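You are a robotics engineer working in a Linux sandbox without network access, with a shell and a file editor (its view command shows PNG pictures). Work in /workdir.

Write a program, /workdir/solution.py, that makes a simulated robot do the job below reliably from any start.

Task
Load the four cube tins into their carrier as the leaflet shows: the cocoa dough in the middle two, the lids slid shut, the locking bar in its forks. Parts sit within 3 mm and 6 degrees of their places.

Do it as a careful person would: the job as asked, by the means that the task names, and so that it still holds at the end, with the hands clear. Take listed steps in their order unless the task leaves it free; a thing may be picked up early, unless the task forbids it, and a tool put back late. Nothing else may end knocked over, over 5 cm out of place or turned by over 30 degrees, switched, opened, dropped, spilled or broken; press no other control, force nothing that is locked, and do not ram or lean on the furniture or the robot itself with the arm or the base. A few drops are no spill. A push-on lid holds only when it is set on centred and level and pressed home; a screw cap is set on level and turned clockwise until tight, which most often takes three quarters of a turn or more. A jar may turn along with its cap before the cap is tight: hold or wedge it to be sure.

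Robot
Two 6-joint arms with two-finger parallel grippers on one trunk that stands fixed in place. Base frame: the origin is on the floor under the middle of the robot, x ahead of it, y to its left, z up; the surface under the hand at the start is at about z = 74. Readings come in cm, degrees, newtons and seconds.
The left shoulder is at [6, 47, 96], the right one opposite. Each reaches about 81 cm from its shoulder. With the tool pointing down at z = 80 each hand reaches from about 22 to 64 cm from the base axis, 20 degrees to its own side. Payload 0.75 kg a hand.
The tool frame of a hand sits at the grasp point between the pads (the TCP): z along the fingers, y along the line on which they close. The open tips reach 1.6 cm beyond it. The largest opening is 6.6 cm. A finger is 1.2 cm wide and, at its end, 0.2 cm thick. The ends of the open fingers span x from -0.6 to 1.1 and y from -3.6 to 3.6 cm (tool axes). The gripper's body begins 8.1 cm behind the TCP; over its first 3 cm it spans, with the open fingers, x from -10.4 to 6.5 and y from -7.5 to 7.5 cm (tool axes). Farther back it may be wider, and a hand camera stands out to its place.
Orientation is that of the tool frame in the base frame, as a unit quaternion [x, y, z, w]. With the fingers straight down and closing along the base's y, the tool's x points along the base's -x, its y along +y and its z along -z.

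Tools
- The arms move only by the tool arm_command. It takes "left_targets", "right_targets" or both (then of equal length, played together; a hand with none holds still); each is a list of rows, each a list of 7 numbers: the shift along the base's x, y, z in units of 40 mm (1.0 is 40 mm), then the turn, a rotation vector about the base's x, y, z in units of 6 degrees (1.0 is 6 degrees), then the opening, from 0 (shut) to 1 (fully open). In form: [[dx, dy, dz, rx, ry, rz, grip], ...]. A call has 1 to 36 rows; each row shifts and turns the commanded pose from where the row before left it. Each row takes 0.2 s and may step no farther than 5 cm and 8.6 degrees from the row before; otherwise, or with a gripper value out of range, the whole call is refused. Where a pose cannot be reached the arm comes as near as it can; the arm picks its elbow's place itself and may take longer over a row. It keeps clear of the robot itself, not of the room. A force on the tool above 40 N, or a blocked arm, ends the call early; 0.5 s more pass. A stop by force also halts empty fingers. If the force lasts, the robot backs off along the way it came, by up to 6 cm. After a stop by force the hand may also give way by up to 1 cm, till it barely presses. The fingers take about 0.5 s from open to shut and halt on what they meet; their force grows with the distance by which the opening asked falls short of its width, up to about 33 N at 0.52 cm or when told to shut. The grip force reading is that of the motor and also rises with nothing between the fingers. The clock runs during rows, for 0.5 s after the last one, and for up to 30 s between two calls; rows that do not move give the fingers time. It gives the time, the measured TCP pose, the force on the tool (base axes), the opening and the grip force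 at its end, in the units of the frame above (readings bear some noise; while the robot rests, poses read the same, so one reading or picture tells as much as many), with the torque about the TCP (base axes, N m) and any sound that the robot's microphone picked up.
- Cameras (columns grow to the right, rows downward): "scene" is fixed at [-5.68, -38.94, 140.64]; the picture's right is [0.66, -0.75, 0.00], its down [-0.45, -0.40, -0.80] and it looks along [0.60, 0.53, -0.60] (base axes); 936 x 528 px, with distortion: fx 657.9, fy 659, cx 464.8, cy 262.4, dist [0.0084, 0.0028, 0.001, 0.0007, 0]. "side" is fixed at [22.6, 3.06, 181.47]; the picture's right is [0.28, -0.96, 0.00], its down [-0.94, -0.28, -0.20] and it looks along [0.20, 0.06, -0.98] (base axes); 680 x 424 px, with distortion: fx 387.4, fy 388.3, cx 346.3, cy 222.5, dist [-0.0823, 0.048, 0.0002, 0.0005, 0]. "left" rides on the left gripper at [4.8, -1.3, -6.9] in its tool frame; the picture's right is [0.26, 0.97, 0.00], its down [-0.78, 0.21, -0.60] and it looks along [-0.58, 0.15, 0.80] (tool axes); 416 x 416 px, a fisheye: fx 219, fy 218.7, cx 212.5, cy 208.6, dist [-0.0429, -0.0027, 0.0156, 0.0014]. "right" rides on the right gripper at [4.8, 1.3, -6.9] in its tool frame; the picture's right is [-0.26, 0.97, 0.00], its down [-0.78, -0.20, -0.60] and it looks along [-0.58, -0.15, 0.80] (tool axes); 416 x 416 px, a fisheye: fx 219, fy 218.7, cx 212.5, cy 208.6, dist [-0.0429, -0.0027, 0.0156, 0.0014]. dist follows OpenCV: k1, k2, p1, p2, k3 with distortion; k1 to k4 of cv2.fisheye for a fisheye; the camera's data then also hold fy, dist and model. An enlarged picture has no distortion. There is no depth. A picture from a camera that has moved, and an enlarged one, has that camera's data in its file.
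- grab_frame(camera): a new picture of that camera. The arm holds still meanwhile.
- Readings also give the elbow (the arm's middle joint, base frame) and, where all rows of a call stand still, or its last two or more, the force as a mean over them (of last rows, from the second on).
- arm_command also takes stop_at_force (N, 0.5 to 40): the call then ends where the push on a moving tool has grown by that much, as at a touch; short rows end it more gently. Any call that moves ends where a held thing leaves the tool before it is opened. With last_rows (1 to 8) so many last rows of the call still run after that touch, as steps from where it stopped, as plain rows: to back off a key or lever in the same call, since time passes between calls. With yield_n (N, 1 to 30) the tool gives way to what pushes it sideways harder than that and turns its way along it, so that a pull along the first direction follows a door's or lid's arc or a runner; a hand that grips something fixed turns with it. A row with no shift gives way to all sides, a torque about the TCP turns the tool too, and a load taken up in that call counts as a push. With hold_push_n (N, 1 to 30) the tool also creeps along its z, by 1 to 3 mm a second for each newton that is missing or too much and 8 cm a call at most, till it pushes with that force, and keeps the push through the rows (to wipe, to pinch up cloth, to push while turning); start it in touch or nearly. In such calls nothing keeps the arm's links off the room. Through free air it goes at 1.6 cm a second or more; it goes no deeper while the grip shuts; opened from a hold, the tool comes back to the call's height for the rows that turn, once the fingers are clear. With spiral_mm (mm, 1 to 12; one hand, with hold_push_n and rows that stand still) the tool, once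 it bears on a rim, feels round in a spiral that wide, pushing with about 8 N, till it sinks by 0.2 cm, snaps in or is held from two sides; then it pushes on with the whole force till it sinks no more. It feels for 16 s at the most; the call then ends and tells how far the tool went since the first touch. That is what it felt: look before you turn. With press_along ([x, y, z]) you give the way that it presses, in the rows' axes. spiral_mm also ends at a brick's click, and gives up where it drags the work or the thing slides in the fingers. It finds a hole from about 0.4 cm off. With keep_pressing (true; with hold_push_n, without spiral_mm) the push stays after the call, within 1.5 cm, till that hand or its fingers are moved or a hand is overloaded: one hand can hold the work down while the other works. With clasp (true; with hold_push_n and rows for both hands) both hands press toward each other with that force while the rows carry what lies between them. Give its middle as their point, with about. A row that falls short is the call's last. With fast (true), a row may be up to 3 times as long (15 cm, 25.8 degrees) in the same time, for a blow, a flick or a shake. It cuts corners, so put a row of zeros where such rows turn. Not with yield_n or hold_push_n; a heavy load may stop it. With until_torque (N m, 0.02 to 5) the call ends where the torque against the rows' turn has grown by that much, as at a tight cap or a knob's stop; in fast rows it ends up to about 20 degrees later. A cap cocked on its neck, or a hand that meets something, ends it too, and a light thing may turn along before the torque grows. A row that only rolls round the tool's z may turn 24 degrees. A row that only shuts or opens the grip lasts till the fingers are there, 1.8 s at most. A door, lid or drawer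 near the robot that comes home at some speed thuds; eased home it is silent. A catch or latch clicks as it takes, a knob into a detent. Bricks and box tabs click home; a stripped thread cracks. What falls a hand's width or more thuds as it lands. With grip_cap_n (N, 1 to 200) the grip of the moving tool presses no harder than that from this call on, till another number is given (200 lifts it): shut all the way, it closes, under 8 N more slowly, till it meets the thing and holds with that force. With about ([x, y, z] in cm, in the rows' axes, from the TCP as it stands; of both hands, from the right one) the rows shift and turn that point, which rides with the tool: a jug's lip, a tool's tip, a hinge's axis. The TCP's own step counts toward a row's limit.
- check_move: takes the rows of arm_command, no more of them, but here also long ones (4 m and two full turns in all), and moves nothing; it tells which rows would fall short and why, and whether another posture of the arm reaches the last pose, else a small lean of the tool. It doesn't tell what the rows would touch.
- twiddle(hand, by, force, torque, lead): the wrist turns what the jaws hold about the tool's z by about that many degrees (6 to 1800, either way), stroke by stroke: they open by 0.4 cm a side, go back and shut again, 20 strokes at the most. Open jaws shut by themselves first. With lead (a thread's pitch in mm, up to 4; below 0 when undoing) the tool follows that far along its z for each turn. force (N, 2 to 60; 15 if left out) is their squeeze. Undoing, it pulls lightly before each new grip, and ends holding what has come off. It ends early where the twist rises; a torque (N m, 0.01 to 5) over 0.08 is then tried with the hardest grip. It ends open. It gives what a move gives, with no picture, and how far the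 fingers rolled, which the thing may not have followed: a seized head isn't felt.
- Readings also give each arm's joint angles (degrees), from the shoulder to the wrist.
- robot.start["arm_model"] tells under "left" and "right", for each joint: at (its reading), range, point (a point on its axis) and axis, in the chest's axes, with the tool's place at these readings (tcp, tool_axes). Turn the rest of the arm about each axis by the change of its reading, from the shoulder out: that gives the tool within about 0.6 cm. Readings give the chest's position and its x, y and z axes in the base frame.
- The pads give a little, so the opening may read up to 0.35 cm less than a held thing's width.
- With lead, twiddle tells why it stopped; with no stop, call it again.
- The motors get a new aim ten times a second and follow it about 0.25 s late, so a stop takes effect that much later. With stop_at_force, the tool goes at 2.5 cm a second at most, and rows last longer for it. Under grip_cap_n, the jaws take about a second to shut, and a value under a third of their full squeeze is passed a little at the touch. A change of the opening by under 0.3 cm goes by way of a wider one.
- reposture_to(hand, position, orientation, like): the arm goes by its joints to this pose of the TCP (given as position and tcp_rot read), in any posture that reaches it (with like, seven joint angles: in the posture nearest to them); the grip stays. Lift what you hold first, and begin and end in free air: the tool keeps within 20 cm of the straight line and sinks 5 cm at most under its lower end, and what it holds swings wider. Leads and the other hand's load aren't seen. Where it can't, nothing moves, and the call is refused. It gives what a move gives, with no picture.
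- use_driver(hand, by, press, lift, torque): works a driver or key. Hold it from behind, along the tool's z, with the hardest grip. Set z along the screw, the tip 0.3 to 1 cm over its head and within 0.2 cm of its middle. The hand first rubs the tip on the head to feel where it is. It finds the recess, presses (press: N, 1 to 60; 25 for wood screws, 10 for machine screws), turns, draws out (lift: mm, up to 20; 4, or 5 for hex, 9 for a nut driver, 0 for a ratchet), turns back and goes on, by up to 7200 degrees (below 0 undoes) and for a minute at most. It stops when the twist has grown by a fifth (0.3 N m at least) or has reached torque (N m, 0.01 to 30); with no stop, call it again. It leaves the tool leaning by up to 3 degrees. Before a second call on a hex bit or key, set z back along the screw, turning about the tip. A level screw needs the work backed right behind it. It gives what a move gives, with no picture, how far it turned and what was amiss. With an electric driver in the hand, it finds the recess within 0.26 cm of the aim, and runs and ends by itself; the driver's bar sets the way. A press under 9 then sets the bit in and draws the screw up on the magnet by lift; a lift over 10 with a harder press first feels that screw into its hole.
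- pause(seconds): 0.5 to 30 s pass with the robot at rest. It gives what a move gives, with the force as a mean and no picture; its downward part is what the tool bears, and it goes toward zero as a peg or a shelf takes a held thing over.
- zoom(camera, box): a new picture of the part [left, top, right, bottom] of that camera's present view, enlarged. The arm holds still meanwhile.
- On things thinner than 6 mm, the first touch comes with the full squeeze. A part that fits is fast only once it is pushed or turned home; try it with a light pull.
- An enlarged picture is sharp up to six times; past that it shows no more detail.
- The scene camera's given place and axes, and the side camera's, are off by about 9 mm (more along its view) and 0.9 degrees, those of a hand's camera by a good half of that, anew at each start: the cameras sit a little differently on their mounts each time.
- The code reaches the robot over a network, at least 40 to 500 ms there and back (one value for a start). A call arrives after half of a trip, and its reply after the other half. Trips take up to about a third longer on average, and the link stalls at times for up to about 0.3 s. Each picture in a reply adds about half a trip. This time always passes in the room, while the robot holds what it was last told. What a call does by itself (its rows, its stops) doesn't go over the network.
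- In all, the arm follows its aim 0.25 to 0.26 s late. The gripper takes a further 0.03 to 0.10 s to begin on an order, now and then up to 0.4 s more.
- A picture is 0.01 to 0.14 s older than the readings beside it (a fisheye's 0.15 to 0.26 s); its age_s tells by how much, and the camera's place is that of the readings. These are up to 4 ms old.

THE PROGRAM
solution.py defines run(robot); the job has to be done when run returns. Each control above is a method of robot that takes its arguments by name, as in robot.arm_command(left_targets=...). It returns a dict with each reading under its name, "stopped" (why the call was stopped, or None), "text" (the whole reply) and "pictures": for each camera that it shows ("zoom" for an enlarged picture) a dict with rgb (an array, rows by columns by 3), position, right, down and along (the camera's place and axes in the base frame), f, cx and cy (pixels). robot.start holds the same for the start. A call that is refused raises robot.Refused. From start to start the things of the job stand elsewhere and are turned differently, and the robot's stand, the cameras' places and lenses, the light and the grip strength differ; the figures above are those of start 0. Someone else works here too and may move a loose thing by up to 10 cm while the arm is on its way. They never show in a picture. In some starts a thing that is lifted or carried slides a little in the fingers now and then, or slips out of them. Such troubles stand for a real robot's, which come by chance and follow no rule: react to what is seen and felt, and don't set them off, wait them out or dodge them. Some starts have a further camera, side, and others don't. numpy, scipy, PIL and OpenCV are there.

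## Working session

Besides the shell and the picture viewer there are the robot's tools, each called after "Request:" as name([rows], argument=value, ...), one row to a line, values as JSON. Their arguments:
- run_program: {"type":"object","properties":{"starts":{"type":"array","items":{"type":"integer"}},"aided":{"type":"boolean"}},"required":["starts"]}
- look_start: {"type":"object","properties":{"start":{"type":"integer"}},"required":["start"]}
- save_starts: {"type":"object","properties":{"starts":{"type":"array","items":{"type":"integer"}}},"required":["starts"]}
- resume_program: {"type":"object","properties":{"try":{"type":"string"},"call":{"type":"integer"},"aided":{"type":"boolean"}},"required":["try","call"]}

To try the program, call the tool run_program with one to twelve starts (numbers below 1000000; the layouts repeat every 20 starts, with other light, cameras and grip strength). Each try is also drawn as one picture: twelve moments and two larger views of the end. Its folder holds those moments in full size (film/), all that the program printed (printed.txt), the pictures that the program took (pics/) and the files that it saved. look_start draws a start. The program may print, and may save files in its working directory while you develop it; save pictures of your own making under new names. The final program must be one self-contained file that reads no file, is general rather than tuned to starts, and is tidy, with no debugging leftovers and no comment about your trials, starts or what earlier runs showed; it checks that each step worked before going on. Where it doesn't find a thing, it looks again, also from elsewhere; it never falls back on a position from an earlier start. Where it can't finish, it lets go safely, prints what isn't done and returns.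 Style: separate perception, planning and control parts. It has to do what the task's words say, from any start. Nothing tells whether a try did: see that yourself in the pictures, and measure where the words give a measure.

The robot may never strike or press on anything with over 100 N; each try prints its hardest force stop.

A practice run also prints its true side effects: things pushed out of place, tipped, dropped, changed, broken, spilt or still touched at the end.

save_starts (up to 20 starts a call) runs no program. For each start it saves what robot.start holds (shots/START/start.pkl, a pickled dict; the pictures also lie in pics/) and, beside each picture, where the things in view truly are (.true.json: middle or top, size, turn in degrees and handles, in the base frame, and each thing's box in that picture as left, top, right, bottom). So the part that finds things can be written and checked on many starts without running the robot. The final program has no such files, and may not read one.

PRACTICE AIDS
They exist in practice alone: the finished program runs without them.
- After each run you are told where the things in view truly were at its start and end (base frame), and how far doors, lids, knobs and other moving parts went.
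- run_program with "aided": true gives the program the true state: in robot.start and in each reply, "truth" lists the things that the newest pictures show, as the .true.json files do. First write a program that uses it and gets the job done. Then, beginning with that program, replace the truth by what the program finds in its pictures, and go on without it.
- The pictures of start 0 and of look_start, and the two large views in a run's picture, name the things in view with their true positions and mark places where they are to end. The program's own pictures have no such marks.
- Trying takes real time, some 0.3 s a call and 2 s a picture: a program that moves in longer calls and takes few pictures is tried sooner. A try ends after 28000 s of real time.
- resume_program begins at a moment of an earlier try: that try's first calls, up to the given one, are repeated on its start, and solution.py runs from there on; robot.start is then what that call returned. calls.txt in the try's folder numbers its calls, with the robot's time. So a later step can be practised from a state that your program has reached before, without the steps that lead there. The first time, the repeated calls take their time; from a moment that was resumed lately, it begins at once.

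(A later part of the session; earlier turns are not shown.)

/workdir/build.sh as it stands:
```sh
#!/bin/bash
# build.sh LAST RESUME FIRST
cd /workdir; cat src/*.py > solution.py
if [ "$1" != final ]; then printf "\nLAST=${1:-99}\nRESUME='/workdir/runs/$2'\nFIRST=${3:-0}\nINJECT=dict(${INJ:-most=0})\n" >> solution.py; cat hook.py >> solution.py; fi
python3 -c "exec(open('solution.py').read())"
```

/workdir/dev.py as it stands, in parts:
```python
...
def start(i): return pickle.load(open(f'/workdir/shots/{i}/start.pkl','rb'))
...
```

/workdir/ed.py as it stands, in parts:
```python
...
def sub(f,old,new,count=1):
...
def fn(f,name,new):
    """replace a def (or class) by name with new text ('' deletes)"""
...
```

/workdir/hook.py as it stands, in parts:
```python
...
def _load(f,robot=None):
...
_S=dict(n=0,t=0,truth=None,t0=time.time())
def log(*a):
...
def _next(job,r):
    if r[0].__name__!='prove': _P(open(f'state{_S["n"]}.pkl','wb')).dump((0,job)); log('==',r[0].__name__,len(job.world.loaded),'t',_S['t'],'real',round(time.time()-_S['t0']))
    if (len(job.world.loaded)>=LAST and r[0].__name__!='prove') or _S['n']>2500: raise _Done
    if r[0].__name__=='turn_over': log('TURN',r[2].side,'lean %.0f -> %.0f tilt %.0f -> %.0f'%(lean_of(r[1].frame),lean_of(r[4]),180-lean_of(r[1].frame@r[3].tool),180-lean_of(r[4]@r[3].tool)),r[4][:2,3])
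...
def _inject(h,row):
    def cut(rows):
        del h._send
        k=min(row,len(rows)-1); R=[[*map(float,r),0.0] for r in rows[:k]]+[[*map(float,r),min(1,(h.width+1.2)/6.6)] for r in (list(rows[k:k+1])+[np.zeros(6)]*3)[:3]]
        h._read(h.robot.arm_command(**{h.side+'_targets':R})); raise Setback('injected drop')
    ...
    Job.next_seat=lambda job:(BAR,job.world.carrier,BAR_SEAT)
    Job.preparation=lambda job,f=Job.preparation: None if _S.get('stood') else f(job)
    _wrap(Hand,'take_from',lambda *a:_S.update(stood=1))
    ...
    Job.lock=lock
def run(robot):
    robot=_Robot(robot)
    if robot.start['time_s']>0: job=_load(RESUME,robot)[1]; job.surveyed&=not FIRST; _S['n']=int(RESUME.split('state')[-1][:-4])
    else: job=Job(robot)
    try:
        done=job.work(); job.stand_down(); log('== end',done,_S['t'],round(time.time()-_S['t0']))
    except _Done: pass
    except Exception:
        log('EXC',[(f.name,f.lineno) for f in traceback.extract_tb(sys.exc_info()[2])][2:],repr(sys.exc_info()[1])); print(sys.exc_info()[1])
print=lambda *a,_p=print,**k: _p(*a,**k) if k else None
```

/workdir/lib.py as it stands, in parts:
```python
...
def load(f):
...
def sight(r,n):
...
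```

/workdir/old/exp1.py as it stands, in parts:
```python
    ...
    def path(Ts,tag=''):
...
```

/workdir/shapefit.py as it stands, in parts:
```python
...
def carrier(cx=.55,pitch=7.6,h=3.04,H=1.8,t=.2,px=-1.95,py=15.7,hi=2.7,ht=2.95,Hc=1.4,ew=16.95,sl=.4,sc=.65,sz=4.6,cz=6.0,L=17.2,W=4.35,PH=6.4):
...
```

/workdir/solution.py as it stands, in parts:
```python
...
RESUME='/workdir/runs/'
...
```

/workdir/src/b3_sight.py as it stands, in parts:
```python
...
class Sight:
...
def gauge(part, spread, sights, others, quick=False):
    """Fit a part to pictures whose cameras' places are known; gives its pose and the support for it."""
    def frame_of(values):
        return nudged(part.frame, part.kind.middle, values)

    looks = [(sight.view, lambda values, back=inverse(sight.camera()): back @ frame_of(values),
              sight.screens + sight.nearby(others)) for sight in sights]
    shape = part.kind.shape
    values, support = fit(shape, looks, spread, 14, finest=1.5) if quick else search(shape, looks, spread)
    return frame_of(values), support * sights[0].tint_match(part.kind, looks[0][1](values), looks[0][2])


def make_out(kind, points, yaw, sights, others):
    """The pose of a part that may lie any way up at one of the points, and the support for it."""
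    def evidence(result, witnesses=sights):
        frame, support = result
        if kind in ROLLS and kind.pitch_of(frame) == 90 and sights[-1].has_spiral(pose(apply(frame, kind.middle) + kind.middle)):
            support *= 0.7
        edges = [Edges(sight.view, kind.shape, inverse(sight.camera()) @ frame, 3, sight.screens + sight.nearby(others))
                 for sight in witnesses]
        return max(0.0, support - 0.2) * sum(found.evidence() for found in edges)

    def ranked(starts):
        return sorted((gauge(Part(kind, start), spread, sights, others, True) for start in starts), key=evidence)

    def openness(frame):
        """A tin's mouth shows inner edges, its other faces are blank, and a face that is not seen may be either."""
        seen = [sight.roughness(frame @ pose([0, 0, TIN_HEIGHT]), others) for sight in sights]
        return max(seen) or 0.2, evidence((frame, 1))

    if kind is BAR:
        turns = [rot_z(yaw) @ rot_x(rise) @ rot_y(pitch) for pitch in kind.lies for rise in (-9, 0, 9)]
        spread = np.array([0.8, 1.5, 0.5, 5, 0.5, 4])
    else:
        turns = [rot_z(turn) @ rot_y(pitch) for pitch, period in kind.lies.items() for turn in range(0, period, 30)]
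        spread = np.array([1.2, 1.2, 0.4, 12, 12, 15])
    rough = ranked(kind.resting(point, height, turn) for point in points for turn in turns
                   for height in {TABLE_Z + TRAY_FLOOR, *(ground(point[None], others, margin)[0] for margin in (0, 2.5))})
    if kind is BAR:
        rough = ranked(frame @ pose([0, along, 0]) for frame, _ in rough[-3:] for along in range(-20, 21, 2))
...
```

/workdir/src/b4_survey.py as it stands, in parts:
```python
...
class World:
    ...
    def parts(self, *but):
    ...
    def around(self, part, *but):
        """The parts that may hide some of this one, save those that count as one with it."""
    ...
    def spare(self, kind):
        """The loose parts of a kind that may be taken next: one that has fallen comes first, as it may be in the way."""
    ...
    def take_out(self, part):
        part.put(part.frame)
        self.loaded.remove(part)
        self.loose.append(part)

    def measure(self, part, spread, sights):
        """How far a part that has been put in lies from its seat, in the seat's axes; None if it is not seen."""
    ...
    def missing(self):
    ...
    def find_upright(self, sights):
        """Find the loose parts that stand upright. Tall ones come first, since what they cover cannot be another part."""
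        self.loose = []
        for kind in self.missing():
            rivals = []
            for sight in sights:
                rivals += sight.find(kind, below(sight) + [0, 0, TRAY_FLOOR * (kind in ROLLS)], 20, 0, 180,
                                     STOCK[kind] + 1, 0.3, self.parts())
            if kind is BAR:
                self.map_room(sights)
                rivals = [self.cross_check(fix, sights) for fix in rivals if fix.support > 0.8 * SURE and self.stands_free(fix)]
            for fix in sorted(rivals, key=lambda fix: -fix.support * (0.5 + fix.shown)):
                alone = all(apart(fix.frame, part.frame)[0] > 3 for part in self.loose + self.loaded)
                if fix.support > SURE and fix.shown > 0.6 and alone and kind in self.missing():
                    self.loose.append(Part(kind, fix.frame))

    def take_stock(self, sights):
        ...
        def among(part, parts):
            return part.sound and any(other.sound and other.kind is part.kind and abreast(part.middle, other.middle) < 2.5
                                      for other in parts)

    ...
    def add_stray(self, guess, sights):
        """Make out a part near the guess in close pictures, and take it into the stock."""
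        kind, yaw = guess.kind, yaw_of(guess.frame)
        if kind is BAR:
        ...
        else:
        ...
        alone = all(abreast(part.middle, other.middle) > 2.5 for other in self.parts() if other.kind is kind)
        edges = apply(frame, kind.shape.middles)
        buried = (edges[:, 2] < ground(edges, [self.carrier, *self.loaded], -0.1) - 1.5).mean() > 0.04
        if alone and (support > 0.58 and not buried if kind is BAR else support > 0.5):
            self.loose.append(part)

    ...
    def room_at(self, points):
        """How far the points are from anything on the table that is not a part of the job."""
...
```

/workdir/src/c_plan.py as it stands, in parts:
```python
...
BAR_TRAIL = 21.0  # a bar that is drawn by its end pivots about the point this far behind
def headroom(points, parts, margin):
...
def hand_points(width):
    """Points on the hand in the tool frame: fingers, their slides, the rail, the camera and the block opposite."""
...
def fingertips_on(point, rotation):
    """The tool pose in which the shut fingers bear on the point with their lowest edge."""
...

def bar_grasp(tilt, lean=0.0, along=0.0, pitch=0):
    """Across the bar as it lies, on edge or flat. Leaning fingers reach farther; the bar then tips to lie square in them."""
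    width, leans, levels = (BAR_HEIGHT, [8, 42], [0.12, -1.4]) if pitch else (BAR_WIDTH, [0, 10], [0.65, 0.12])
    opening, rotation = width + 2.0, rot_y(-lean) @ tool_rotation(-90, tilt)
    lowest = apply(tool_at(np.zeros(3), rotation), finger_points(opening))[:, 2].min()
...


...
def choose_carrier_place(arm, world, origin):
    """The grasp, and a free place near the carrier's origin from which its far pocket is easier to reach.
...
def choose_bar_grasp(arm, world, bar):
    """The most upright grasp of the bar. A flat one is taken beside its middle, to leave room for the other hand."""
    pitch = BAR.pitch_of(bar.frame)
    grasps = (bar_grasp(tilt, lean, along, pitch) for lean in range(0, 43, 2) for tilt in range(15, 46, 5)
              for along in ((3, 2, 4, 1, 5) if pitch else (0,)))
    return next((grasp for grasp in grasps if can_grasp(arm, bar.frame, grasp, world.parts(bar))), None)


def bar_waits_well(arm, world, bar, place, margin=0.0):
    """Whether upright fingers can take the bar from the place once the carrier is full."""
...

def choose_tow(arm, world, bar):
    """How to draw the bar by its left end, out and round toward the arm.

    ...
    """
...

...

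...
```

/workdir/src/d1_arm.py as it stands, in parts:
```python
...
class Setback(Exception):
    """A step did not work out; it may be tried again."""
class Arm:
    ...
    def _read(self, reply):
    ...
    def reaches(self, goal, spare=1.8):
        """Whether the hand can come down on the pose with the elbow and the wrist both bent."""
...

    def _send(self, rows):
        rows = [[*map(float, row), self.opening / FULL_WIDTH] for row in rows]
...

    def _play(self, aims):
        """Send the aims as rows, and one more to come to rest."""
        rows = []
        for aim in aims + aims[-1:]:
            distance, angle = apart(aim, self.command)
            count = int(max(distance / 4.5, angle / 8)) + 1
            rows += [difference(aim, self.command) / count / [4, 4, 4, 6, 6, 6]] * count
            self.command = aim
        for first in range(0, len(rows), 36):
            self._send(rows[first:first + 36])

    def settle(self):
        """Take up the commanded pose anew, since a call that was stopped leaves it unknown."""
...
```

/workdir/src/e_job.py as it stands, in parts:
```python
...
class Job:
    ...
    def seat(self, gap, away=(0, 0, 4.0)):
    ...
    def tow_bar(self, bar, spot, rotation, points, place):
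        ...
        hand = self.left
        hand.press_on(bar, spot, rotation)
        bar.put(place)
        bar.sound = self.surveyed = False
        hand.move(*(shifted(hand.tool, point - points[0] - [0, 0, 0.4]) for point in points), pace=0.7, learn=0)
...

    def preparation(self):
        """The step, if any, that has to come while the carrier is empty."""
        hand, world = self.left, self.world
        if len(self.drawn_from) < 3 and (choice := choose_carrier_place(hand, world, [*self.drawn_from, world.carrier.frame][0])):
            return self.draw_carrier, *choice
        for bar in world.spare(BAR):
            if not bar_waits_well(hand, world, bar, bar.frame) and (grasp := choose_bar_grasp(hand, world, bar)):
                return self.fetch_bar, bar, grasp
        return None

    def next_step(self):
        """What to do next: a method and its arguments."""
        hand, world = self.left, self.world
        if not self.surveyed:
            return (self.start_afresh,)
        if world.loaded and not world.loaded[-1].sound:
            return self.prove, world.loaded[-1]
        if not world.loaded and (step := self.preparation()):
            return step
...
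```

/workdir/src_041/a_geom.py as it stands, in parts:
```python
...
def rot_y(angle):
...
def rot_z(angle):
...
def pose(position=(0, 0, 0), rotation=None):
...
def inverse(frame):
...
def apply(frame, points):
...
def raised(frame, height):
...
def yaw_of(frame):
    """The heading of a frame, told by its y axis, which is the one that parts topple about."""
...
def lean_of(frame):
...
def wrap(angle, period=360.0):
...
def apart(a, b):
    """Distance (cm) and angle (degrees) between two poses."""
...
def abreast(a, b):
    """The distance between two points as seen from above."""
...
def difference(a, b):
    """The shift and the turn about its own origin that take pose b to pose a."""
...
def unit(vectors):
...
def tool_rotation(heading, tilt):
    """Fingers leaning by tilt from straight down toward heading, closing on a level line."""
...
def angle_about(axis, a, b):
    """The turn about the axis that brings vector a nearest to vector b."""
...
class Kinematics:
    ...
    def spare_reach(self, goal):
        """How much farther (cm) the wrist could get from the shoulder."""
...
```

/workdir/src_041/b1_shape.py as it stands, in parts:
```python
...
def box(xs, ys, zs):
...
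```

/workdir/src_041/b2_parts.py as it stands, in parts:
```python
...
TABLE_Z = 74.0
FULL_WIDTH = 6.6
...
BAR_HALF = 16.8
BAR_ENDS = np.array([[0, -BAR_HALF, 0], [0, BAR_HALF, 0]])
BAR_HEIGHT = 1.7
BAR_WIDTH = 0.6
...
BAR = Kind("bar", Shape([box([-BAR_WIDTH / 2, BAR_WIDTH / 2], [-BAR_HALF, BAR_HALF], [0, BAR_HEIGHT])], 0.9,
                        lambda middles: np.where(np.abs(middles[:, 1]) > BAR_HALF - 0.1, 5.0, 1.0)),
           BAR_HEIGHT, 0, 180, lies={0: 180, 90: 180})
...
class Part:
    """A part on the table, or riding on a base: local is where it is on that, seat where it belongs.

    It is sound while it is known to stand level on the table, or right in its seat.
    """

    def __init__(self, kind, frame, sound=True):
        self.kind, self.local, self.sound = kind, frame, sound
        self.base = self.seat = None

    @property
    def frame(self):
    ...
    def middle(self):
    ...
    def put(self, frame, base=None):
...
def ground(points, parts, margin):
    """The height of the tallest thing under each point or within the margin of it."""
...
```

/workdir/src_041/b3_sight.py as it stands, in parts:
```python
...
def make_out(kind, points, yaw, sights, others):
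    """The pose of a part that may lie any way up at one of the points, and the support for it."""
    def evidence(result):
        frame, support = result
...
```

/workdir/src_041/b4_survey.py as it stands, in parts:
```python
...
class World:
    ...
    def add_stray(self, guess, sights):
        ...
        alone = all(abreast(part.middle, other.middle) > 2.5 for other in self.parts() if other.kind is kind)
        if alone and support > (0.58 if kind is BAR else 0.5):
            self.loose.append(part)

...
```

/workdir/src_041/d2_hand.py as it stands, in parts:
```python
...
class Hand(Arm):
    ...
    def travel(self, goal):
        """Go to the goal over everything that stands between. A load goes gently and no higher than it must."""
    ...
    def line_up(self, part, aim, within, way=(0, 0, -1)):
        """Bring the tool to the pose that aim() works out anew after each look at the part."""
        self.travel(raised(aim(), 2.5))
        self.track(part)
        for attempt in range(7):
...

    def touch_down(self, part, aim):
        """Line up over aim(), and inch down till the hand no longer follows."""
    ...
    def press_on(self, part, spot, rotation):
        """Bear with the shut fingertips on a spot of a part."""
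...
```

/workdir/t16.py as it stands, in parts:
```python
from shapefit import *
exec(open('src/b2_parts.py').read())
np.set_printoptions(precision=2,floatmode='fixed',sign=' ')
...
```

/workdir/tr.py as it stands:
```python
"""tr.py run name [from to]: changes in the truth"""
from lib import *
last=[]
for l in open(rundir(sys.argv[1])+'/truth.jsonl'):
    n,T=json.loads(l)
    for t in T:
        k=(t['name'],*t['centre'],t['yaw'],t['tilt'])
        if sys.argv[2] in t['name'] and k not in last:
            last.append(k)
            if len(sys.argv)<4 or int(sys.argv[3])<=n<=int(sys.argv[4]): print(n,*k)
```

View /workdir/pics/a.png

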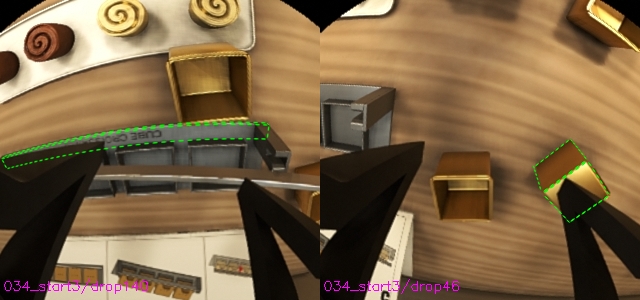

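```bash
cd /workdir && export OMP_NUM_THREADS=1 OPENBLAS_NUM_THREADS=1; python3 - <<'E'
from ed import *
sub('b4_survey','''        edges = apply(frame, kind.shape.middles)
        buried = (edges[:, 2] < ground(edges, [self.carrier, *self.loaded], -0.1) - 1.5).mean() > 0.04
        if alone and (support > 0.58 and not buried if kind is BAR else support > 0.5):
''','''        if alone and support > (0.58 if kind is BAR else 0.5):
''')
sub('b3_sight','''            support *= 0.7
''','''            support *= 0.7
        if kind is BAR and runs_through(frame, [other for other in others if other.sound]):
            support = 0.0
''')
sub('b3_sight','def evidence(result, witnesses=sights):','def evidence(result):')
sub('b3_sight','for sight in witnesses]','for sight in sights]')
sub('b3_sight','''def make_out(''','''def runs_through(frame, parts):
    """Whether a bar in that pose would pierce one of the parts."""
    axis = apply(frame, BAR.middle + np.linspace(*BAR_ENDS, 60))
    return (axis[:, 2] < ground(axis, parts, 0.0) - 3.0).any()


def make_out(''')
# narrower opening for the bar where room is short
sub('c_plan','def bar_grasp(tilt, lean=0.0, along=0.0, pitch=0):','def bar_grasp(tilt, lean=0.0, along=0.0, pitch=0, play=2.0):')
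sub('c_plan','opening, rotation = width + 2.0,','opening, rotation = width + play,')
sub('c_plan','''    grasps = (bar_grasp(tilt, lean, along, pitch) for lean in range(0, 43, 2) for tilt in range(15, 46, 5)
              for along in ((3, 2, 4, 1, 5) if pitch else (0,)))''','''    grasps = (bar_grasp(tilt, lean, along, pitch, play) for play in (2.0, 1.2) for lean in range(0, 43, 2)
              for tilt in range(15, 46, 5) for along in ((3, 2, 4, 1, 5) if pitch else (0,)))''')
sub('e_job','''        hand.press_on(bar, spot, rotation)
''','''        hand.press_on(bar, spot, rotation)
        self.world.gone.append(Part(BAR, bar.frame, False))
''')
E
V=1 python3 t45.py 033 034 | grep -v "roll\|lid\|tin"; python3 t63.py; cat > t66.py <<'E'
"""bar strays from runs, with noisy guesses"""
from lib import *
from multiprocessing import Pool
import re
def one(a):
    r,n,k=a; ns=[m for m in range(n,n-12,-1) if os.path.exists(f'runs/{r}/s/{m:03d}.pkl')][:3][::-1]
    SH=[sight(r,m) for m in ns]; S=[s for s,h in SH]; W=SH[-1][1].world
    t=[u for s,h in SH for u in h.truth if 'bar' in u['name']]
    if not t: return
    t=t[-1]; rg=np.random.default_rng(k); yaw=wrap(t['yaw']+90,180)
    g=Part(BAR,pose(np.array(t['centre'])+rot_z(yaw)@[rg.normal()*1.5,rg.normal()*7,0],rot_z(yaw+2.5*rg.normal())))
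    t0=time.time(); f,sup=make_out(BAR,g.middle+box([-5, -3.3, -1.6, 0, 1.6, 3.3], [0], [0])@rot_z(yaw_of(g.frame)).T,yaw_of(g.frame),S,W.around(g))
    print(r,n,t['centre'],t['tilt'],apply(f,BAR.middle)-t['centre'],'%.0f %.2f'%(lean_of(f),sup),round(time.time()-t0),flush=True)
A=[]
for d in sorted(glob.glob('runs/039*')+glob.glob('runs/041*')):
    seen=set()
    for l in open(d+'/log.txt'):
        if 'STRAY bar' in l and l.split('true')[-1] not in seen: seen.add(l.split('true')[-1]); A.append((d[5:],int(l[1:4]),len(A)))
Pool(2).map(one,A,1)
E
python3 t66.py
```

```text
75 [ 62.36  20.24  74.85] 8.537736462515939e-07 -6.444890977334994 [ 56.57  17.45  74.00] -6.821738731080299 False False
-0.6619341547140323 [ 1.04 -1.78  1.00] -0.3471062575761863
464 [ 62.36  20.24  74.85] 8.537736462515939e-07 -6.444890977334994 [ 56.88  17.31  74.00] -5.955021975644881 False False
-5.3096765576468385 [ 0.92 -1.52  1.60] -0.3471062575761863
039_start16 74 [55.0, 21.3, 79.2] 11 [-0.12  0.06  0.27] 11 0.75 7
039_start18 74 [54.1, 21.6, 78.6] 91 [ 0.05  0.30  0.14] 90 0.70 7
039_start18 194 [31.8, 5.2, 74.8] 0 [ 0.14  0.35  0.18] 0 0.76 4
039_start18 125 [47.8, 22.7, 74.3] 90 [ 0.04  0.35  0.06] 90 0.74 7
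039_start22 78 [58.2, 22.2, 76.2] 90 [-0.20  0.10  0.25] 90 0.73 7
039_start22 129 [36.1, 27.1, 74.3] 90 [-0.05  0.02  0.16] 90 0.72 6
039_start9 74 [55.8, 22.2, 78.3] 7 [ 7.67 17.15 -0.08] 90 0.00 2
041_start27 116 [67.1, 18.8, 74.6] 75 [-0.00 -0.07 -0.36] 90 0.69 6
041_start28 116 [66.1, 16.0, 74.3] 90 [-0.19  0.25  0.17] 90 0.70 5
041_start29 74 [62.4, 20.4, 74.8] 0 [-0.42  0.58  0.63] 4 0.62 7
041_start29 511 [63.8, 35.4, 74.6] 76 [ 0.13 -0.12 -0.07] 90 0.58 6
041_start29 558 [63.9, 35.3, 74.5] 75 [ 3.13 -4.96  1.45] 7 0.43 4
041_start29 593 [65.1, 34.9, 74.5] 73 [-2.86  6.61  4.18] 90 0.57 4
041_start29 667 [67.1, 34.2, 74.3] 90 [-3.56 -3.25  7.20] 3 0.44 6
041_start29 626 [65.1, 35.0, 74.5] 74 [  1.42 -22.57   4.34] 5 0.42 7
041_start29 737 [70.4, 34.1, 74.3] 90 [  4.24 -15.02  -0.75] 90 0.49 4
041_start29 702 [68.4, 34.1, 74.3] 90 [-2.91 -4.08  5.55] 3 0.52 7
041_start29 822 [72.9, 34.3, 74.3] 90 [-0.63 -9.39  1.81] 9 0.45 4
041_start30 112 [62.5, 19.7, 76.7] 0 [ 0.08  0.14  0.07] 1 0.74 6
041_start31 72 [59.2, 19.0, 76.7] 0 [-0.16  0.15  0.11] 0 0.74 7
041_start32 112 [68.2, 23.2, 74.3] 90 [-0.06  0.29  0.17] 90 0.70 6
041_start32 609 [58.7, 53.8, 74.3] 90 [-0.11  0.13  0.18] 90 0.79 4multiprocessing.pool.RemoteTraceback: 
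"""
Traceback (most recent call last):
  File "/workdir/t45.py", line 19, in one
    R=[]; import lib; lib.make_out=lambda *a: (R.append(make_out(*a)),R[0])[1]; W.add_stray(Part(k,guess),S); frame,sup=R[0]; c=apply(frame,[0,0,t['size'][2]/2])-t['centre']; dl=lean_of(frame)-t['tilt']
                                                                                ~~~~~~~~~~~^^^^^^^^^^^^^^^^^
  File "/workdir/src/b4_survey.py", line 168, in add_stray
    frame, support = make_out(kind, points, yaw, sights, self.around(guess))
                     ~~~~~~~~^^^^^^^^^^^^^^^^^^^^^^^^^^^^^^^^^^^^^^^^^^^^^^^
  File "/workdir/t45.py", line 19, in <lambda>
    R=[]; import lib; lib.make_out=lambda *a: (R.append(make_out(*a)),R[0])[1]; W.add_stray(Part(k,guess),S); frame,sup=R[0]; c=apply(frame,[0,0,t['size'][2]/2])-t['centre']; dl=lean_of(frame)-t['tilt']
                                                        ~~~~~~~~^^^^
  File "/workdir/src/b3_sight.py", line 233, in make_out
    rough = ranked(kind.resting(point, height, turn) for point in points for turn in turns
  File "/workdir/src/b3_sight.py", line 220, in ranked
    return sorted((gauge(Part(kind, start), spread, sights, others, True) for start in starts), key=evidence)
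  File "/workdir/src/b3_sight.py", line 213, in evidence
    if kind is BAR and runs_through(frame, [other for other in others if other.sound]):
                                                                         ^^^^^^^^^^^
AttributeError: 'Part' object has no attribute 'sound'
"""

The above exception was the direct cause of the following exception:

Traceback (most recent call last):
  File "/workdir/t45.py", line 26, in <module>
    F=sorted(f for p in sys.argv[1:] for f in glob.glob(f'runs/{p}*/drop*.pkl' if '/' not in p else f'runs/{p}.pkl')); R=Pool(2).map(one,F,1)
                                                                                                                         ~~~~~~~~~~~^^^^^^^^^
AttributeError: 'Part' object has no attribute 'sound'
```

```bash
cd /workdir && export OMP_NUM_THREADS=1 OPENBLAS_NUM_THREADS=1; grep STRAY runs/039_start9/log.txt runs/041_start29/log.txt | cut -d: -f2; echo "Part.sound=True" >> lib.py; V=1 python3 t45.py 033 034 | grep -v "roll\|lid\|tin";  RAW=1 SC=1.1 python3 v.py 039_start9 68 69 70 71 72 73 74; cp pics/a.png pics/b.png; SC=1.1 python3 v.py 041_start29 554 556 558 663 665 667
```

```text
[ 74] STRAY bar [74.16 17.30 75.06] lean 90 sup 0.52 true [55.8, 22.2, 78.3] 7
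[163] STRAY bar [74.75 14.51 74.85] lean 0 sup 0.00 true [55.8, 22.2, 78.3] 7
[300] STRAY bar [73.70 17.19 77.61] lean 15 sup 0.00 true [55.8, 22.2, 78.3] 7
[385] STRAY bar [74.60 14.78 74.85] lean 0 sup 0.00 true [55.8, 22.2, 78.3] 7
[444] STRAY bar [74.96 11.87 77.87] lean 9 sup 0.00 true [55.8, 22.2, 78.3] 7
[ 74] STRAY bar [62.36 20.24 74.70] lean 1 sup 0.67 true [62.4, 20.4, 74.8] 0
[511] STRAY bar [56.11 56.26 78.23] lean 8 sup 0.16 true [63.8, 35.4, 74.6] 76
[518] STRAY bar [60.79 17.53 81.05] lean 1 sup 0.46 true [63.8, 35.4, 74.6] 76
[525] STRAY bar [53.56 19.02 74.38] lean 90 sup 0.79 true [63.8, 35.4, 74.6] 76
[558] STRAY bar [53.57 19.05 74.42] lean 90 sup 0.73 true [63.9, 35.3, 74.5] 75
[593] STRAY bar [54.17 18.21 74.47] lean 90 sup 0.76 true [65.1, 34.9, 74.5] 73
[626] STRAY bar [54.21 19.16 74.31] lean 90 sup 0.77 true [65.1, 35.0, 74.5] 74
[667] STRAY bar [55.03 19.01 74.33] lean 90 sup 0.75 true [67.1, 34.2, 74.3] 90
[702] STRAY bar [56.06 18.81 74.30] lean 90 sup 0.75 true [68.4, 34.1, 74.3] 90
[737] STRAY bar [57.37 18.36 74.44] lean 90 sup 0.71 true [70.4, 34.1, 74.3] 90
[822] STRAY bar [58.77 17.82 74.31] lean 90 sup 0.68 true [72.9, 34.3, 74.3] 90
034_start15/drop144 bar 90 -0 [-0.27 -0.23 -0.18] 0.66 7
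034_start3/drop140 bar 11 -1 [-0.26  0.09  0.43] 0.70 8
034_start9/drop140 bar 90 -0 [ 0.03  0.20  0.04] 0.67 6
49 bad 4 [[ 0.54  0.64  0.70  0.80  0.86]
 [-5.68 -0.96  0.58  2.07  4.00]
 [ 1.16  1.29  2.70  4.99  8.38]]
```

View /workdir/pics/a.png

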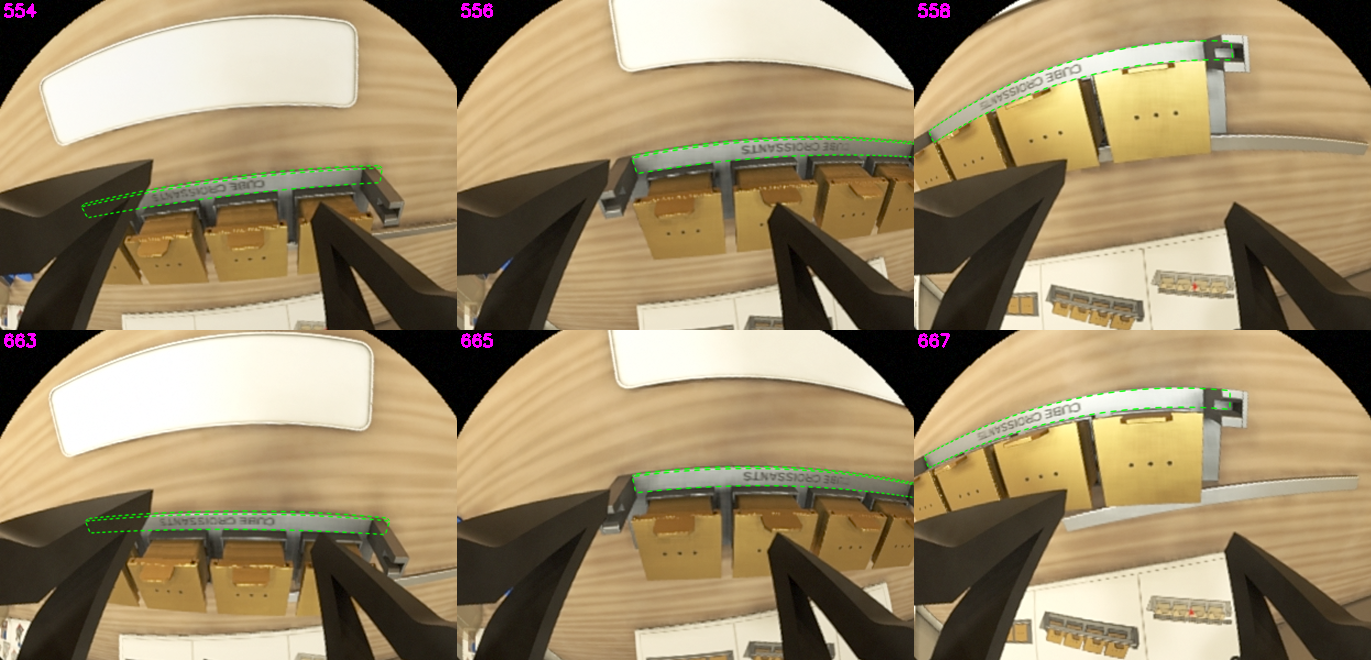

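```bash
cd /workdir && python3 - <<'E'
from ed import *
sub('hook.py',"job=_load(RESUME,robot)[1];","job=_load(_resume_file(robot),robot)[1]; job.__dict__.setdefault('drawn_from',[]);")
sub('hook.py',"_S['n']=int(RESUME.split","_S['n']=int(_resume_file(robot).split")
sub('hook.py',"def run(robot):","""def _resume_file(robot):
    def miss(f):
        n=int(f.split('state')[-1][:-4]); l=next(l for l in open(os.path.dirname(f)+'/calls.txt') if l.split()[0]==str(n))
        return abs(float(l.split()[1])-robot.start['time_s'])
    return min(('/workdir/runs/'+f.replace('/workdir/runs/','') for f in RESUME.split(',')),key=miss)
def run(robot):""")
E
./build.sh 99 041_start28/state749.pkl,041_start29/state464.pkl,041_start32/state559.pkl
```

```text
(no output)
```

Request:
resume_program(try="041_start28", call=749, aided=true)

```text
start 28: the program ran to its end; ended at 3401 s after 558 calls; force stops 0; side effects: none; picture: runs/042_start28/film.png
truly, at the start (base frame, cm): tin carrier middle [62.1, 16.4, 77.2], turned -89.0 degrees; cube tin middle [44.4, 40.4, 76.7], turned -82.0 degrees; frozen plain dough roll middle [44.8, 26.6, 76.4], turned -105.0 degrees; sliding lid middle [41.7, -5.4, 75.4], turned -98.0 degrees; cube tin middle [40.2, 51.0, 76.7], turned -118.0 degrees; frozen cocoa dough roll middle [41.2, 13.1, 76.4], turned -35.0 degrees; sliding lid middle [38.3, -15.2, 75.4], turned -66.0 degrees; cube tin middle [59.0, 40.8, 76.7], turned -73.0 degrees; frozen cocoa dough roll middle [39.5, 6.3, 76.4], turned 35.0 degrees; sliding lid middle [66.1, -9.6, 75.4], turned -75.0 degrees; cube tin middle [56.1, 50.0, 76.7], turned -108.0 degrees; frozen plain dough roll middle [43.0, 19.8, 76.4], turned 105.0 degrees; sliding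 lid middle [57.3, -10.3, 75.4], turned -89.0 degrees; locking bar middle [69.3, 13.2, 74.8], turned -89.0 degrees; dough tray middle [42.1, 16.5, 74.4], turned -105.0 degrees; valve cage middle [46.5, -28.5, 75.5], turned -90.0 degrees
truly, at the end (base frame, cm): tin carrier middle [60.1, 17.1, 77.2], turned -95.0 degrees; cube tin middle [60.4, 13.2, 77.1], turned -95.0 degrees; frozen plain dough roll middle [59.7, 5.6, 76.7], turned -155.0 degrees; sliding lid middle [59.6, 5.6, 80.5], turned -95.0 degrees; cube tin middle [59.7, 5.7, 77.1], turned -95.0 degrees; frozen cocoa dough roll middle [60.3, 13.2, 76.7], turned -65.0 degrees; sliding lid middle [60.3, 13.2, 80.5], turned -95.0 degrees; cube tin middle [61.8, 28.8, 77.6], turned -95.0 degrees; frozen cocoa dough roll middle [61.1, 20.9, 76.7], turned 3.0 degrees; sliding lid middle [61.5, 29.6, 80.9], turned -95.0 degrees; cube tin middle [61.1, 20.8, 77.1], turned -95.0 degrees; frozen plain dough roll middle [61.7, 28.9, 77.1], turned 75.0 degrees; sliding lid middle [60.9, 20.8, 80.5], turned -95.0 degrees; locking bar middle [66.4, 20.8, 74.3], turned -94.0 degrees; valve cage middle [46.5, -28.5, 75.5], turned -90.0 degrees; filling spout middle [45.9, -40.7, 76.7], turned -90.0 degrees
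```

```bash
cd /workdir; ./lg 042 | grep -v "steer\|  bar\|\] bar" | head -60
```

```text
042_start28
[749] == tow_bar 12 t 0 real 684
[750] l grip .0 -> .0
[758] l bar x4 .56 tip [-2.00 14.34 .99]
[773] == start_afresh 12 t 1623.7 real 711
[803] STRAY bar [57.62 53.69 74.63] lean 90 sup .14 true [66.4, 20.8, 74.3] 90
[810] STRAY bar [67.38 20.50 74.95] lean 2 sup .51 true [66.4, 20.8, 74.3] 90
[817] STRAY bar [67.33 17.79 74.53] lean 2 sup .51 true [66.4, 20.8, 74.3] 90
[824] STRAY bar [67.83 14.83 73.71] lean 90 sup .63 true [66.4, 20.8, 74.3] 90
[825] survey missing []
[825] == tow_bar 12 t 1792.8 real 850
[826] l grip .0 -> .0
[828] SETBACK the bar is not where it was
[828] == start_afresh 12 t 1803.8 real 855
[858] STRAY bar [64.42 18.39 80.17] lean 90 sup .51 true [66.4, 20.8, 74.3] 90
[865] STRAY bar [58.20 52.67 76.02] lean 90 sup .16 true [66.4, 20.8, 74.3] 90
[872] STRAY bar [66.38 25.28 74.64] lean 90 sup .51 true [66.4, 20.8, 74.3] 90
[879] STRAY bar [64.97 14.83 81.71] lean 4 sup .47 true [66.4, 20.8, 74.3] 90
[886] STRAY bar [64.79 12.27 81.89] lean 4 sup .46 true [66.4, 20.8, 74.3] 90
[893] STRAY bar [63.61 13.51 82.73] lean 5 sup .50 true [66.4, 20.8, 74.3] 90
[900] STRAY bar [63.64 16.62 83.07] lean 3 sup .48 true [66.4, 20.8, 74.3] 90
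[907] STRAY bar [63.42 11.25 82.91] lean 5 sup .51 true [66.4, 20.8, 74.3] 90
[914] STRAY bar [55.28 14.28 81.24] lean 3 sup .54 true [66.4, 20.8, 74.3] 90
[915] survey missing ['bar']
[937] STRAY bar [63.72 15.31 76.31] lean 90 sup .61 true [66.4, 20.8, 74.3] 90
[938] survey missing []
[938] == tow_bar 12 t 2204.9 real 1196
[939] l grip .0 -> .0
[947] l bar x4 .56 tip [-1.95 14.61 1.27]
[960] == start_afresh 12 t 2250.5 real 1219
[990] STRAY bar [57.76 52.59 75.84] lean 90 sup .15 true [66.4, 20.8, 74.3] 90
[997] STRAY bar [63.70 15.36 76.43] lean 90 sup .62 true [66.4, 20.8, 74.3] 90
[998] survey missing []
[998] == tow_bar 12 t 2367.7 real 1314
[999] l grip .0 -> .0
[1003] l bar x2 .51 tip [-1.95 14.76 1.05]
[1018] == start_afresh 12 t 2409.0 real 1336
[1048] STRAY bar [64.42 35.39 80.91] lean 90 sup .17 true [66.4, 20.8, 74.3] 90
[1055] STRAY bar [57.90 50.54 77.93] lean 90 sup .14 true [66.4, 20.8, 74.3] 90
[1062] STRAY bar [64.45 18.38 80.09] lean 90 sup .50 true [66.4, 20.8, 74.3] 90
[1069] STRAY bar [60.45 41.52 76.65] lean 90 sup .17 true [66.4, 20.8, 74.3] 90
[1076] STRAY bar [64.92 13.97 81.73] lean 4 sup .48 true [66.4, 20.8, 74.3] 90
[1083] STRAY bar [65.02 14.06 81.66] lean 5 sup .48 true [66.4, 20.8, 74.3] 90
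[1090] STRAY bar [65.04 14.38 81.67] lean 4 sup .48 true [66.4, 20.8, 74.3] 90
[1097] STRAY bar [64.93 13.99 81.74] lean 5 sup .47 true [66.4, 20.8, 74.3] 90
[1104] STRAY bar [63.63 17.21 83.04] lean 3 sup .47 true [66.4, 20.8, 74.3] 90
[1111] STRAY bar [63.78 16.28 82.54] lean 5 sup .48 true [66.4, 20.8, 74.3] 90
[1118] STRAY bar [65.84 7.43 80.29] lean 90 sup .44 true [66.4, 20.8, 74.3] 90
[1125] STRAY bar [63.71 9.35 80.63] lean 90 sup .53 true [66.4, 20.8, 74.3] 90
[1132] STRAY bar [55.27 14.16 81.28] lean 3 sup .53 true [66.4, 20.8, 74.3] 90
[1133] survey missing ['bar']
[1155] STRAY bar [65.79 31.85 80.27] lean 90 sup .14 true [66.4, 20.8, 74.3] 90
[1162] STRAY bar [60.30 44.50 78.83] lean 90 sup .15 true [66.4, 20.8, 74.3] 90
[1169] STRAY bar [67.29 15.88 74.35] lean 4 sup .59 true [66.4, 20.8, 74.3] 90
[1170] survey missing []
[1170] == tow_bar 12 t 2929.3 real 1759
[1171] l grip .0 -> .04
[1173] SETBACK the bar is not where it was
[1173] == start_afresh 12 t 2940.1 real 1764
[1203] STRAY bar [66.02 14.95 73.82] lean 90 sup .54 true [66.4, 20.8, 74.3] 90
```

```bash
cd /workdir && export OMP_NUM_THREADS=1 OPENBLAS_NUM_THREADS=1; python3 tr.py 042_start28 'cube tin' | tail -3; python3 - <<'E'
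from ed import *
fn('c_plan','choose_tow','''
def towed(bar, spot, bend):
    """The bar's poses as the spot on its left end is drawn out along it, and then round toward the arm by the bend."""
    start = point = apply(bar.frame, spot)
    tail = start - BAR_TRAIL * bar.frame[:3, 1]
    for turn in np.interp(range(20), [3, 10], [0, bend]):
        yield pose(point, rot_z(angle_about(np.eye(3)[2], bar.frame[:3, 1], point - tail))) @ pose(-start) @ bar.frame
        point = point + rot_z(yaw_of(bar.frame) + turn) @ [0, 2, 0]
        tail = point + BAR_TRAIL * unit(tail - point)


def choose_tow(arm, world, bar):
    """The spot on the bar to press on, the tool's rotation, and the bar's poses on its way to where it can be taken."""
    def is_open(place):
        tool = fingertips_on(apply(place, spot), rotation)
        return arm.reaches(tool, 2.5) and headroom(apply(tool, hand_points(0)), world.parts(bar), 0.7) > 0.1

    spot = BAR.middle + [0, BAR_HALF - 2.0, 0] + bar.frame[2, :3] * [BAR_WIDTH / 2, 0, BAR_HEIGHT / 2]
    for lean, tilt, bend in itertools.product(range(5, 41, 5), (10, 20, 30), (25, 45, 10, 0)):
        rotation = rot_y(-lean) @ tool_rotation(-90, tilt)
        places = list(itertools.takewhile(is_open, towed(bar, spot, bend)))
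        for count, place in enumerate(places[:-2]):
            if bar_waits_well(arm, world, bar, place, 1.0):
                return spot, rotation, places[:count + 3]
    return None
''')
fn('e_job','tow_bar','''
    def tow_bar(self, bar, spot, rotation, places):
        """Draw a bar that the fingers cannot get round into the open, with their tips pressed on its end."""
        self.left.press_on(bar, spot, rotation)
        bar.put(places[-3])
        bar.sound = self.surveyed = False
        self.left.wipe(np.diff([apply(place, spot) for place in places], axis=0))
''')
fn('e_job','preparation','''
    def preparation(self):
        """The step, if any, that had better come before the carrier is full."""
        hand, world = self.left, self.world
        origin = [*self.drawn_from, world.carrier.frame][0]
        if not world.loaded and len(self.drawn_from) < 3 and (choice := choose_carrier_place(hand, world, origin)):
            return self.draw_carrier, *choice
        for bar in world.spare(BAR):
            if not bar_waits_well(hand, world, bar, bar.frame):
                if not world.loaded and (grasp := choose_bar_grasp(hand, world, bar)):
                    return self.fetch_bar, bar, grasp
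                if len(world.loaded) <= 4 and (choice := choose_tow(hand, world, bar)):
                    return self.tow_bar, bar, *choice
        return None
''')
sub('e_job','if not world.loaded and (step := self.preparation()):','if step := self.preparation():')
sub('e_job','''            if kind is BAR:
                return self.tow_bar, part, *choose_tow(hand, world, part)''','''            if kind is BAR and (choice := choose_tow(hand, world, part)):
                return self.tow_bar, part, *choice''')
sub('d1_arm','''    def _send(self, rows):''','''    def _send(self, rows, **manner):''')
sub('d1_arm','''rows})
''','''rows}, **manner)
''')
sub('d2_hand','''    def touch_down(''','''    def wipe(self, steps):
        """Draw the fingertips along the steps while the robot keeps them pressed down."""
        shifts = [np.zeros(3)] * 8 + list(np.repeat(steps / 4, 4, axis=0))
        self._send([np.r_[shift, 0, 0, 0] for shift in shifts], hold_push_n=8, press_along=[0, 0, -1])
        self.settle()

    def touch_down(''')
fn('d1_arm','_send','''
    def _send(self, steps, **manner):
        """Send steps (cm and degrees) as rows; gives the pose that is reported after them."""
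        rows = [[*map(float, step / self.ROW_UNITS), self.opening / FULL_WIDTH] for step in steps]
        for first in range(0, len(rows), 36):
            reply = self.robot.arm_command(**{self.side + "_targets": rows[first:first + 36]}, **manner)
            reported = self._read(reply)
            if reply["stopped"]:
                raise Setback(reply["stopped"])
        return reported
''')
fn('d1_arm','_play','''
    def _play(self, aims):
        """Send the aims as rows, and one more to come to rest."""
        steps = []
        for aim in aims + aims[-1:]:
            distance, angle = apart(aim, self.command)
            count = int(max(distance / 4.5, angle / 8)) + 1
            steps += [difference(aim, self.command) / count] * count
            self.command = aim
        self._send(steps)
''')
sub('d1_arm','''    BAND = ''','''    ROW_UNITS = np.array([4, 4, 4, 6, 6, 6])
    BAND = ''')
sub('hook.py',"        del h._send\n","        del h._send; rows=[r/h.ROW_UNITS for r in rows]\n")
sub('hook.py',"or _S['n']>2500: raise","or _S['n']>_S.get('n0',0)+MORE: raise")
sub('hook.py',"    else: job=Job(robot)\n","    else: job=Job(robot)\n    _S['n0']=_S['n']; Part.trusted=False\n")
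sub('b2_parts','''        self.base = self.seat = None
''','''        self.base, self.seat, self.trusted = None, None, False
''')
sub('b2_parts','''or right in its seat.
''','''or right in its seat.
    A trusted part, which is hard to see, is not looked for again till a hand has gone for it.
''')
sub('b4_survey','''        self.loose = []
        for kind in self.missing():''','''        self.loose = [part for part in self.loose if part.trusted]
        for kind in self.missing():''')
sub('b4_survey','''            return part.sound and any(other.sound and other.kind is part.kind and abreast(part.middle, other.middle) < 2.5
                                      for other in parts)''','''            twins = [other for other in parts if part.sound and other.sound and other.kind is part.kind]
            return part.trusted or any(abreast(part.middle, twin.middle) < 2.5 for twin in twins)''')
sub('b4_survey','''            self.loose.append(part)

    def map_room''','''            part.trusted = kind is BAR and part.middle[2] < TABLE_Z + 1
            self.loose.append(part)
            self.gone = [other for other in self.gone if other.kind in self.missing()]

    def map_room''')
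sub('d2_hand','''        self.travel(raised(aim(), 2.5))
''','''        part.trusted = False
        self.travel(raised(aim(), 2.5))
''')
E
sed -i 's/FIRST=${3:-0}/FIRST=${3:-0}\\nMORE=${MORE:-1300}/' build.sh; echo "Part.trusted=False" >> lib.py
cat > t63.py <<'E'
from lib import *
for r in ['041_start27','041_start28','041_start29','041_start32']:
  for n in [int(l[1:4]) for l in open(f'runs/{r}/log.txt') if '== load_tin' in l or '== load_roll 4' in l]:
    j=load(f'runs/{r}/state{n}.pkl')[1]; W=j.world; bar=W.spare(BAR)[0]; t0=time.time()
    c=choose_tow(j.left,W,bar); print(r,n,len(W.loaded),choose_bar_grasp(j.left,W,bar) is not None,round(time.time()-t0,1),end=' ')
    if not c: print(); continue
    spot,R,P=c; T=fingertips_on(apply(P[0],spot),R)
    print(bar.middle,len(P),'z',R[:,2],apply(P[-1],BAR.middle),yaw_of(P[-1]))
E
python3 t63.py
```

```text
758 cube tin 61.7 28.4 77.1 -96.0 0
970 cube tin 61.7 28.5 77.1 -95.0 0
1028 cube tin 61.8 28.8 77.6 -95.0 11
041_start27 117 0 False 4.2 
041_start28 117 0 False 4.1 
041_start28 140 1 False 4.1 
041_start28 166 2 False 3.9 
041_start28 192 3 False 3.4 [ 65.91  16.25  74.30] 20 z [ 0.16 -0.34 -0.93] [ 62.31  53.13  74.30] 12.639964352377772
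041_start28 218 4 False 3.3 
041_start29 75 0 False 1.1 
041_start29 95 1 False 1.1 
041_start29 117 2 False 1.1 
041_start29 139 3 False 1.1 
041_start29 161 4 False 0.9 [ 62.36  20.24  74.85] 13 z [ 0.09 -0.17 -0.98] [ 63.00  43.76  74.85] 2.3569855178037553
041_start32 113 0 False 3.5 [ 68.14  23.49  74.30] 15 z [ 0.24 -0.34 -0.91] [ 62.68  48.86  74.30] 21.280729042713865
041_start32 134 1 False 3.5 [ 68.14  23.49  74.30] 15 z [ 0.24 -0.34 -0.91] [ 62.68  48.86  74.30] 21.280729042713865
041_start32 158 2 False 3.7 [ 68.14  23.49  74.30] 15 z [ 0.24 -0.34 -0.91] [ 62.68  48.86  74.30] 21.280729042713865
041_start32 180 3 False 3.4 [ 68.14  23.49  74.30] 15 z [ 0.24 -0.34 -0.91] [ 62.68  48.86  74.30] 21.280729042713865
041_start32 202 4 False 4.0 [ 68.14  23.49  74.30] 20 z [ 0.25 -0.17 -0.95] [ 61.50  59.94  74.30] 17.367885994941798
```

```bash
cd /workdir && export OMP_NUM_THREADS=1 OPENBLAS_NUM_THREADS=1; python3 - <<'E'
from ed import *
fn('c_plan','choose_tow','''
def choose_tow(arm, world, bar):
    """The spot on the bar to press on, the tool's rotation, and the bar's poses on its way to where it can be taken."""
    def is_open(place):
        tool = fingertips_on(apply(place, spot), rotation)
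        return (arm.reaches(tool, 2.5) and headroom(apply(tool, body), world.parts(bar), margin) > 0.1
                and world.room_at(apply(place, [spot]))[0] > 1 and not runs_through(place, world.loose))

    spot = BAR.middle + [0, BAR_HALF - 1.5, 0] + bar.frame[2, :3] * [BAR_WIDTH / 2, 0, BAR_HEIGHT / 2]
    body, margin = hand_points(0), 0.7 if len(world.loaded) < 4 else 0.3
    for lean, tilt, bend in itertools.product(range(0, 36, 5), (10, 25, 40), (45, 25, 5)):
        rotation = rot_y(-lean) @ tool_rotation(-90, tilt)
        places = list(itertools.takewhile(is_open, towed(bar, spot, bend)))
        for count, place in enumerate(places[:-1]):
            if bar_waits_well(arm, world, bar, place, 0.5):
                return spot, rotation, places[:count + 2]
    return None
''')
sub('e_job','places[-3]','places[-2]')
E
python3 t63.py;  cat > t67.py <<'E'
from lib import *
j=load(f'runs/041_start29/state75.pkl')[1]; W=j.world; bar=W.spare(BAR)[0]
for lean,tilt in ((0,25),(0,35),(4,25)):
    g=bar_grasp(tilt,lean,play=1.2); pts=apply(bar.frame@g.tool,hand_points(g.opening)); h=pts[:,2]-ground(pts,W.parts(bar),.15); print(h.min(),hand_points(g.opening)[h.argmin()],j.left.kinematics.spare_reach(bar.frame@g.tool),apply(inverse(W.carrier.frame),[pts[h.argmin()],bar.middle]))
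E
python3 t67.py
```

```text
041_start27 117 0 False 3.2 
041_start28 117 0 False 3.0 [ 65.91  16.25  74.30] 17 z [ 0.16 -0.42 -0.89] [ 63.92  47.40  74.30] 9.953355386749315
041_start28 140 1 False 3.0 [ 65.91  16.25  74.30] 17 z [ 0.16 -0.42 -0.89] [ 63.92  47.40  74.30] 9.953355386749315
041_start28 166 2 False 3.0 [ 65.91  16.25  74.30] 17 z [ 0.16 -0.42 -0.89] [ 63.92  47.40  74.30] 9.953355386749315
041_start28 192 3 False 3.0 [ 65.91  16.25  74.30] 19 z [ 0.16 -0.42 -0.89] [ 59.32  48.70  74.30] 23.964966875391074
041_start28 218 4 False 3.0 [ 65.91  16.25  74.30] 14 z [ 0.20 -0.64 -0.74] [ 63.47  40.33  74.30] 14.272762968600512
041_start29 75 0 False 0.9 
041_start29 95 1 False 0.9 
041_start29 117 2 False 0.9 
041_start29 139 3 False 0.9 
041_start29 161 4 False 0.8 [ 62.36  20.24  74.85] 9 z [ 0.09 -0.17 -0.98] [ 63.28  35.92  74.85] -1.3810395041094212
041_start32 113 0 False 3.4 [ 68.14  23.49  74.30] 14 z [ 0.23 -0.42 -0.88] [ 63.72  47.29  74.30] 19.00068461116456
041_start32 134 1 False 3.3 [ 68.14  23.49  74.30] 14 z [ 0.23 -0.42 -0.88] [ 63.72  47.29  74.30] 19.00068461116456
041_start32 158 2 False 3.6 [ 68.14  23.49  74.30] 14 z [ 0.23 -0.42 -0.88] [ 63.72  47.29  74.30] 19.00068461116456
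041_start32 180 3 False 3.7 [ 68.14  23.49  74.30] 14 z [ 0.23 -0.42 -0.88] [ 63.72  47.29  74.30] 19.00068461116456
041_start32 202 4 False 3.5 [ 68.14  23.49  74.30] 14 z [ 0.25 -0.17 -0.95] [ 63.72  47.29  74.30] 19.00068461116456
0.10297631211611247 [ 1.24 -1.81  0.00] 0.42150903617834956 [[ 3.60  4.85  1.96]
 [ 5.42  3.45  0.85]]
-0.08545041737595227 [ 1.24 -1.81  0.00] 0.9004562687368747 [[ 3.60  5.02  1.77]
 [ 5.42  3.45  0.85]]
-0.1602764918806514 [ 1.24 -1.81  0.00] 1.7673051336103711 [[ 3.53  4.84  1.70]
 [ 5.42  3.45  0.85]]
```

```bash
cd /workdir && MORE=45 ./build.sh 99 041_start28/state117.pkl,041_start29/state161.pkl,041_start32/state113.pkl
```

```text
(no output)
```

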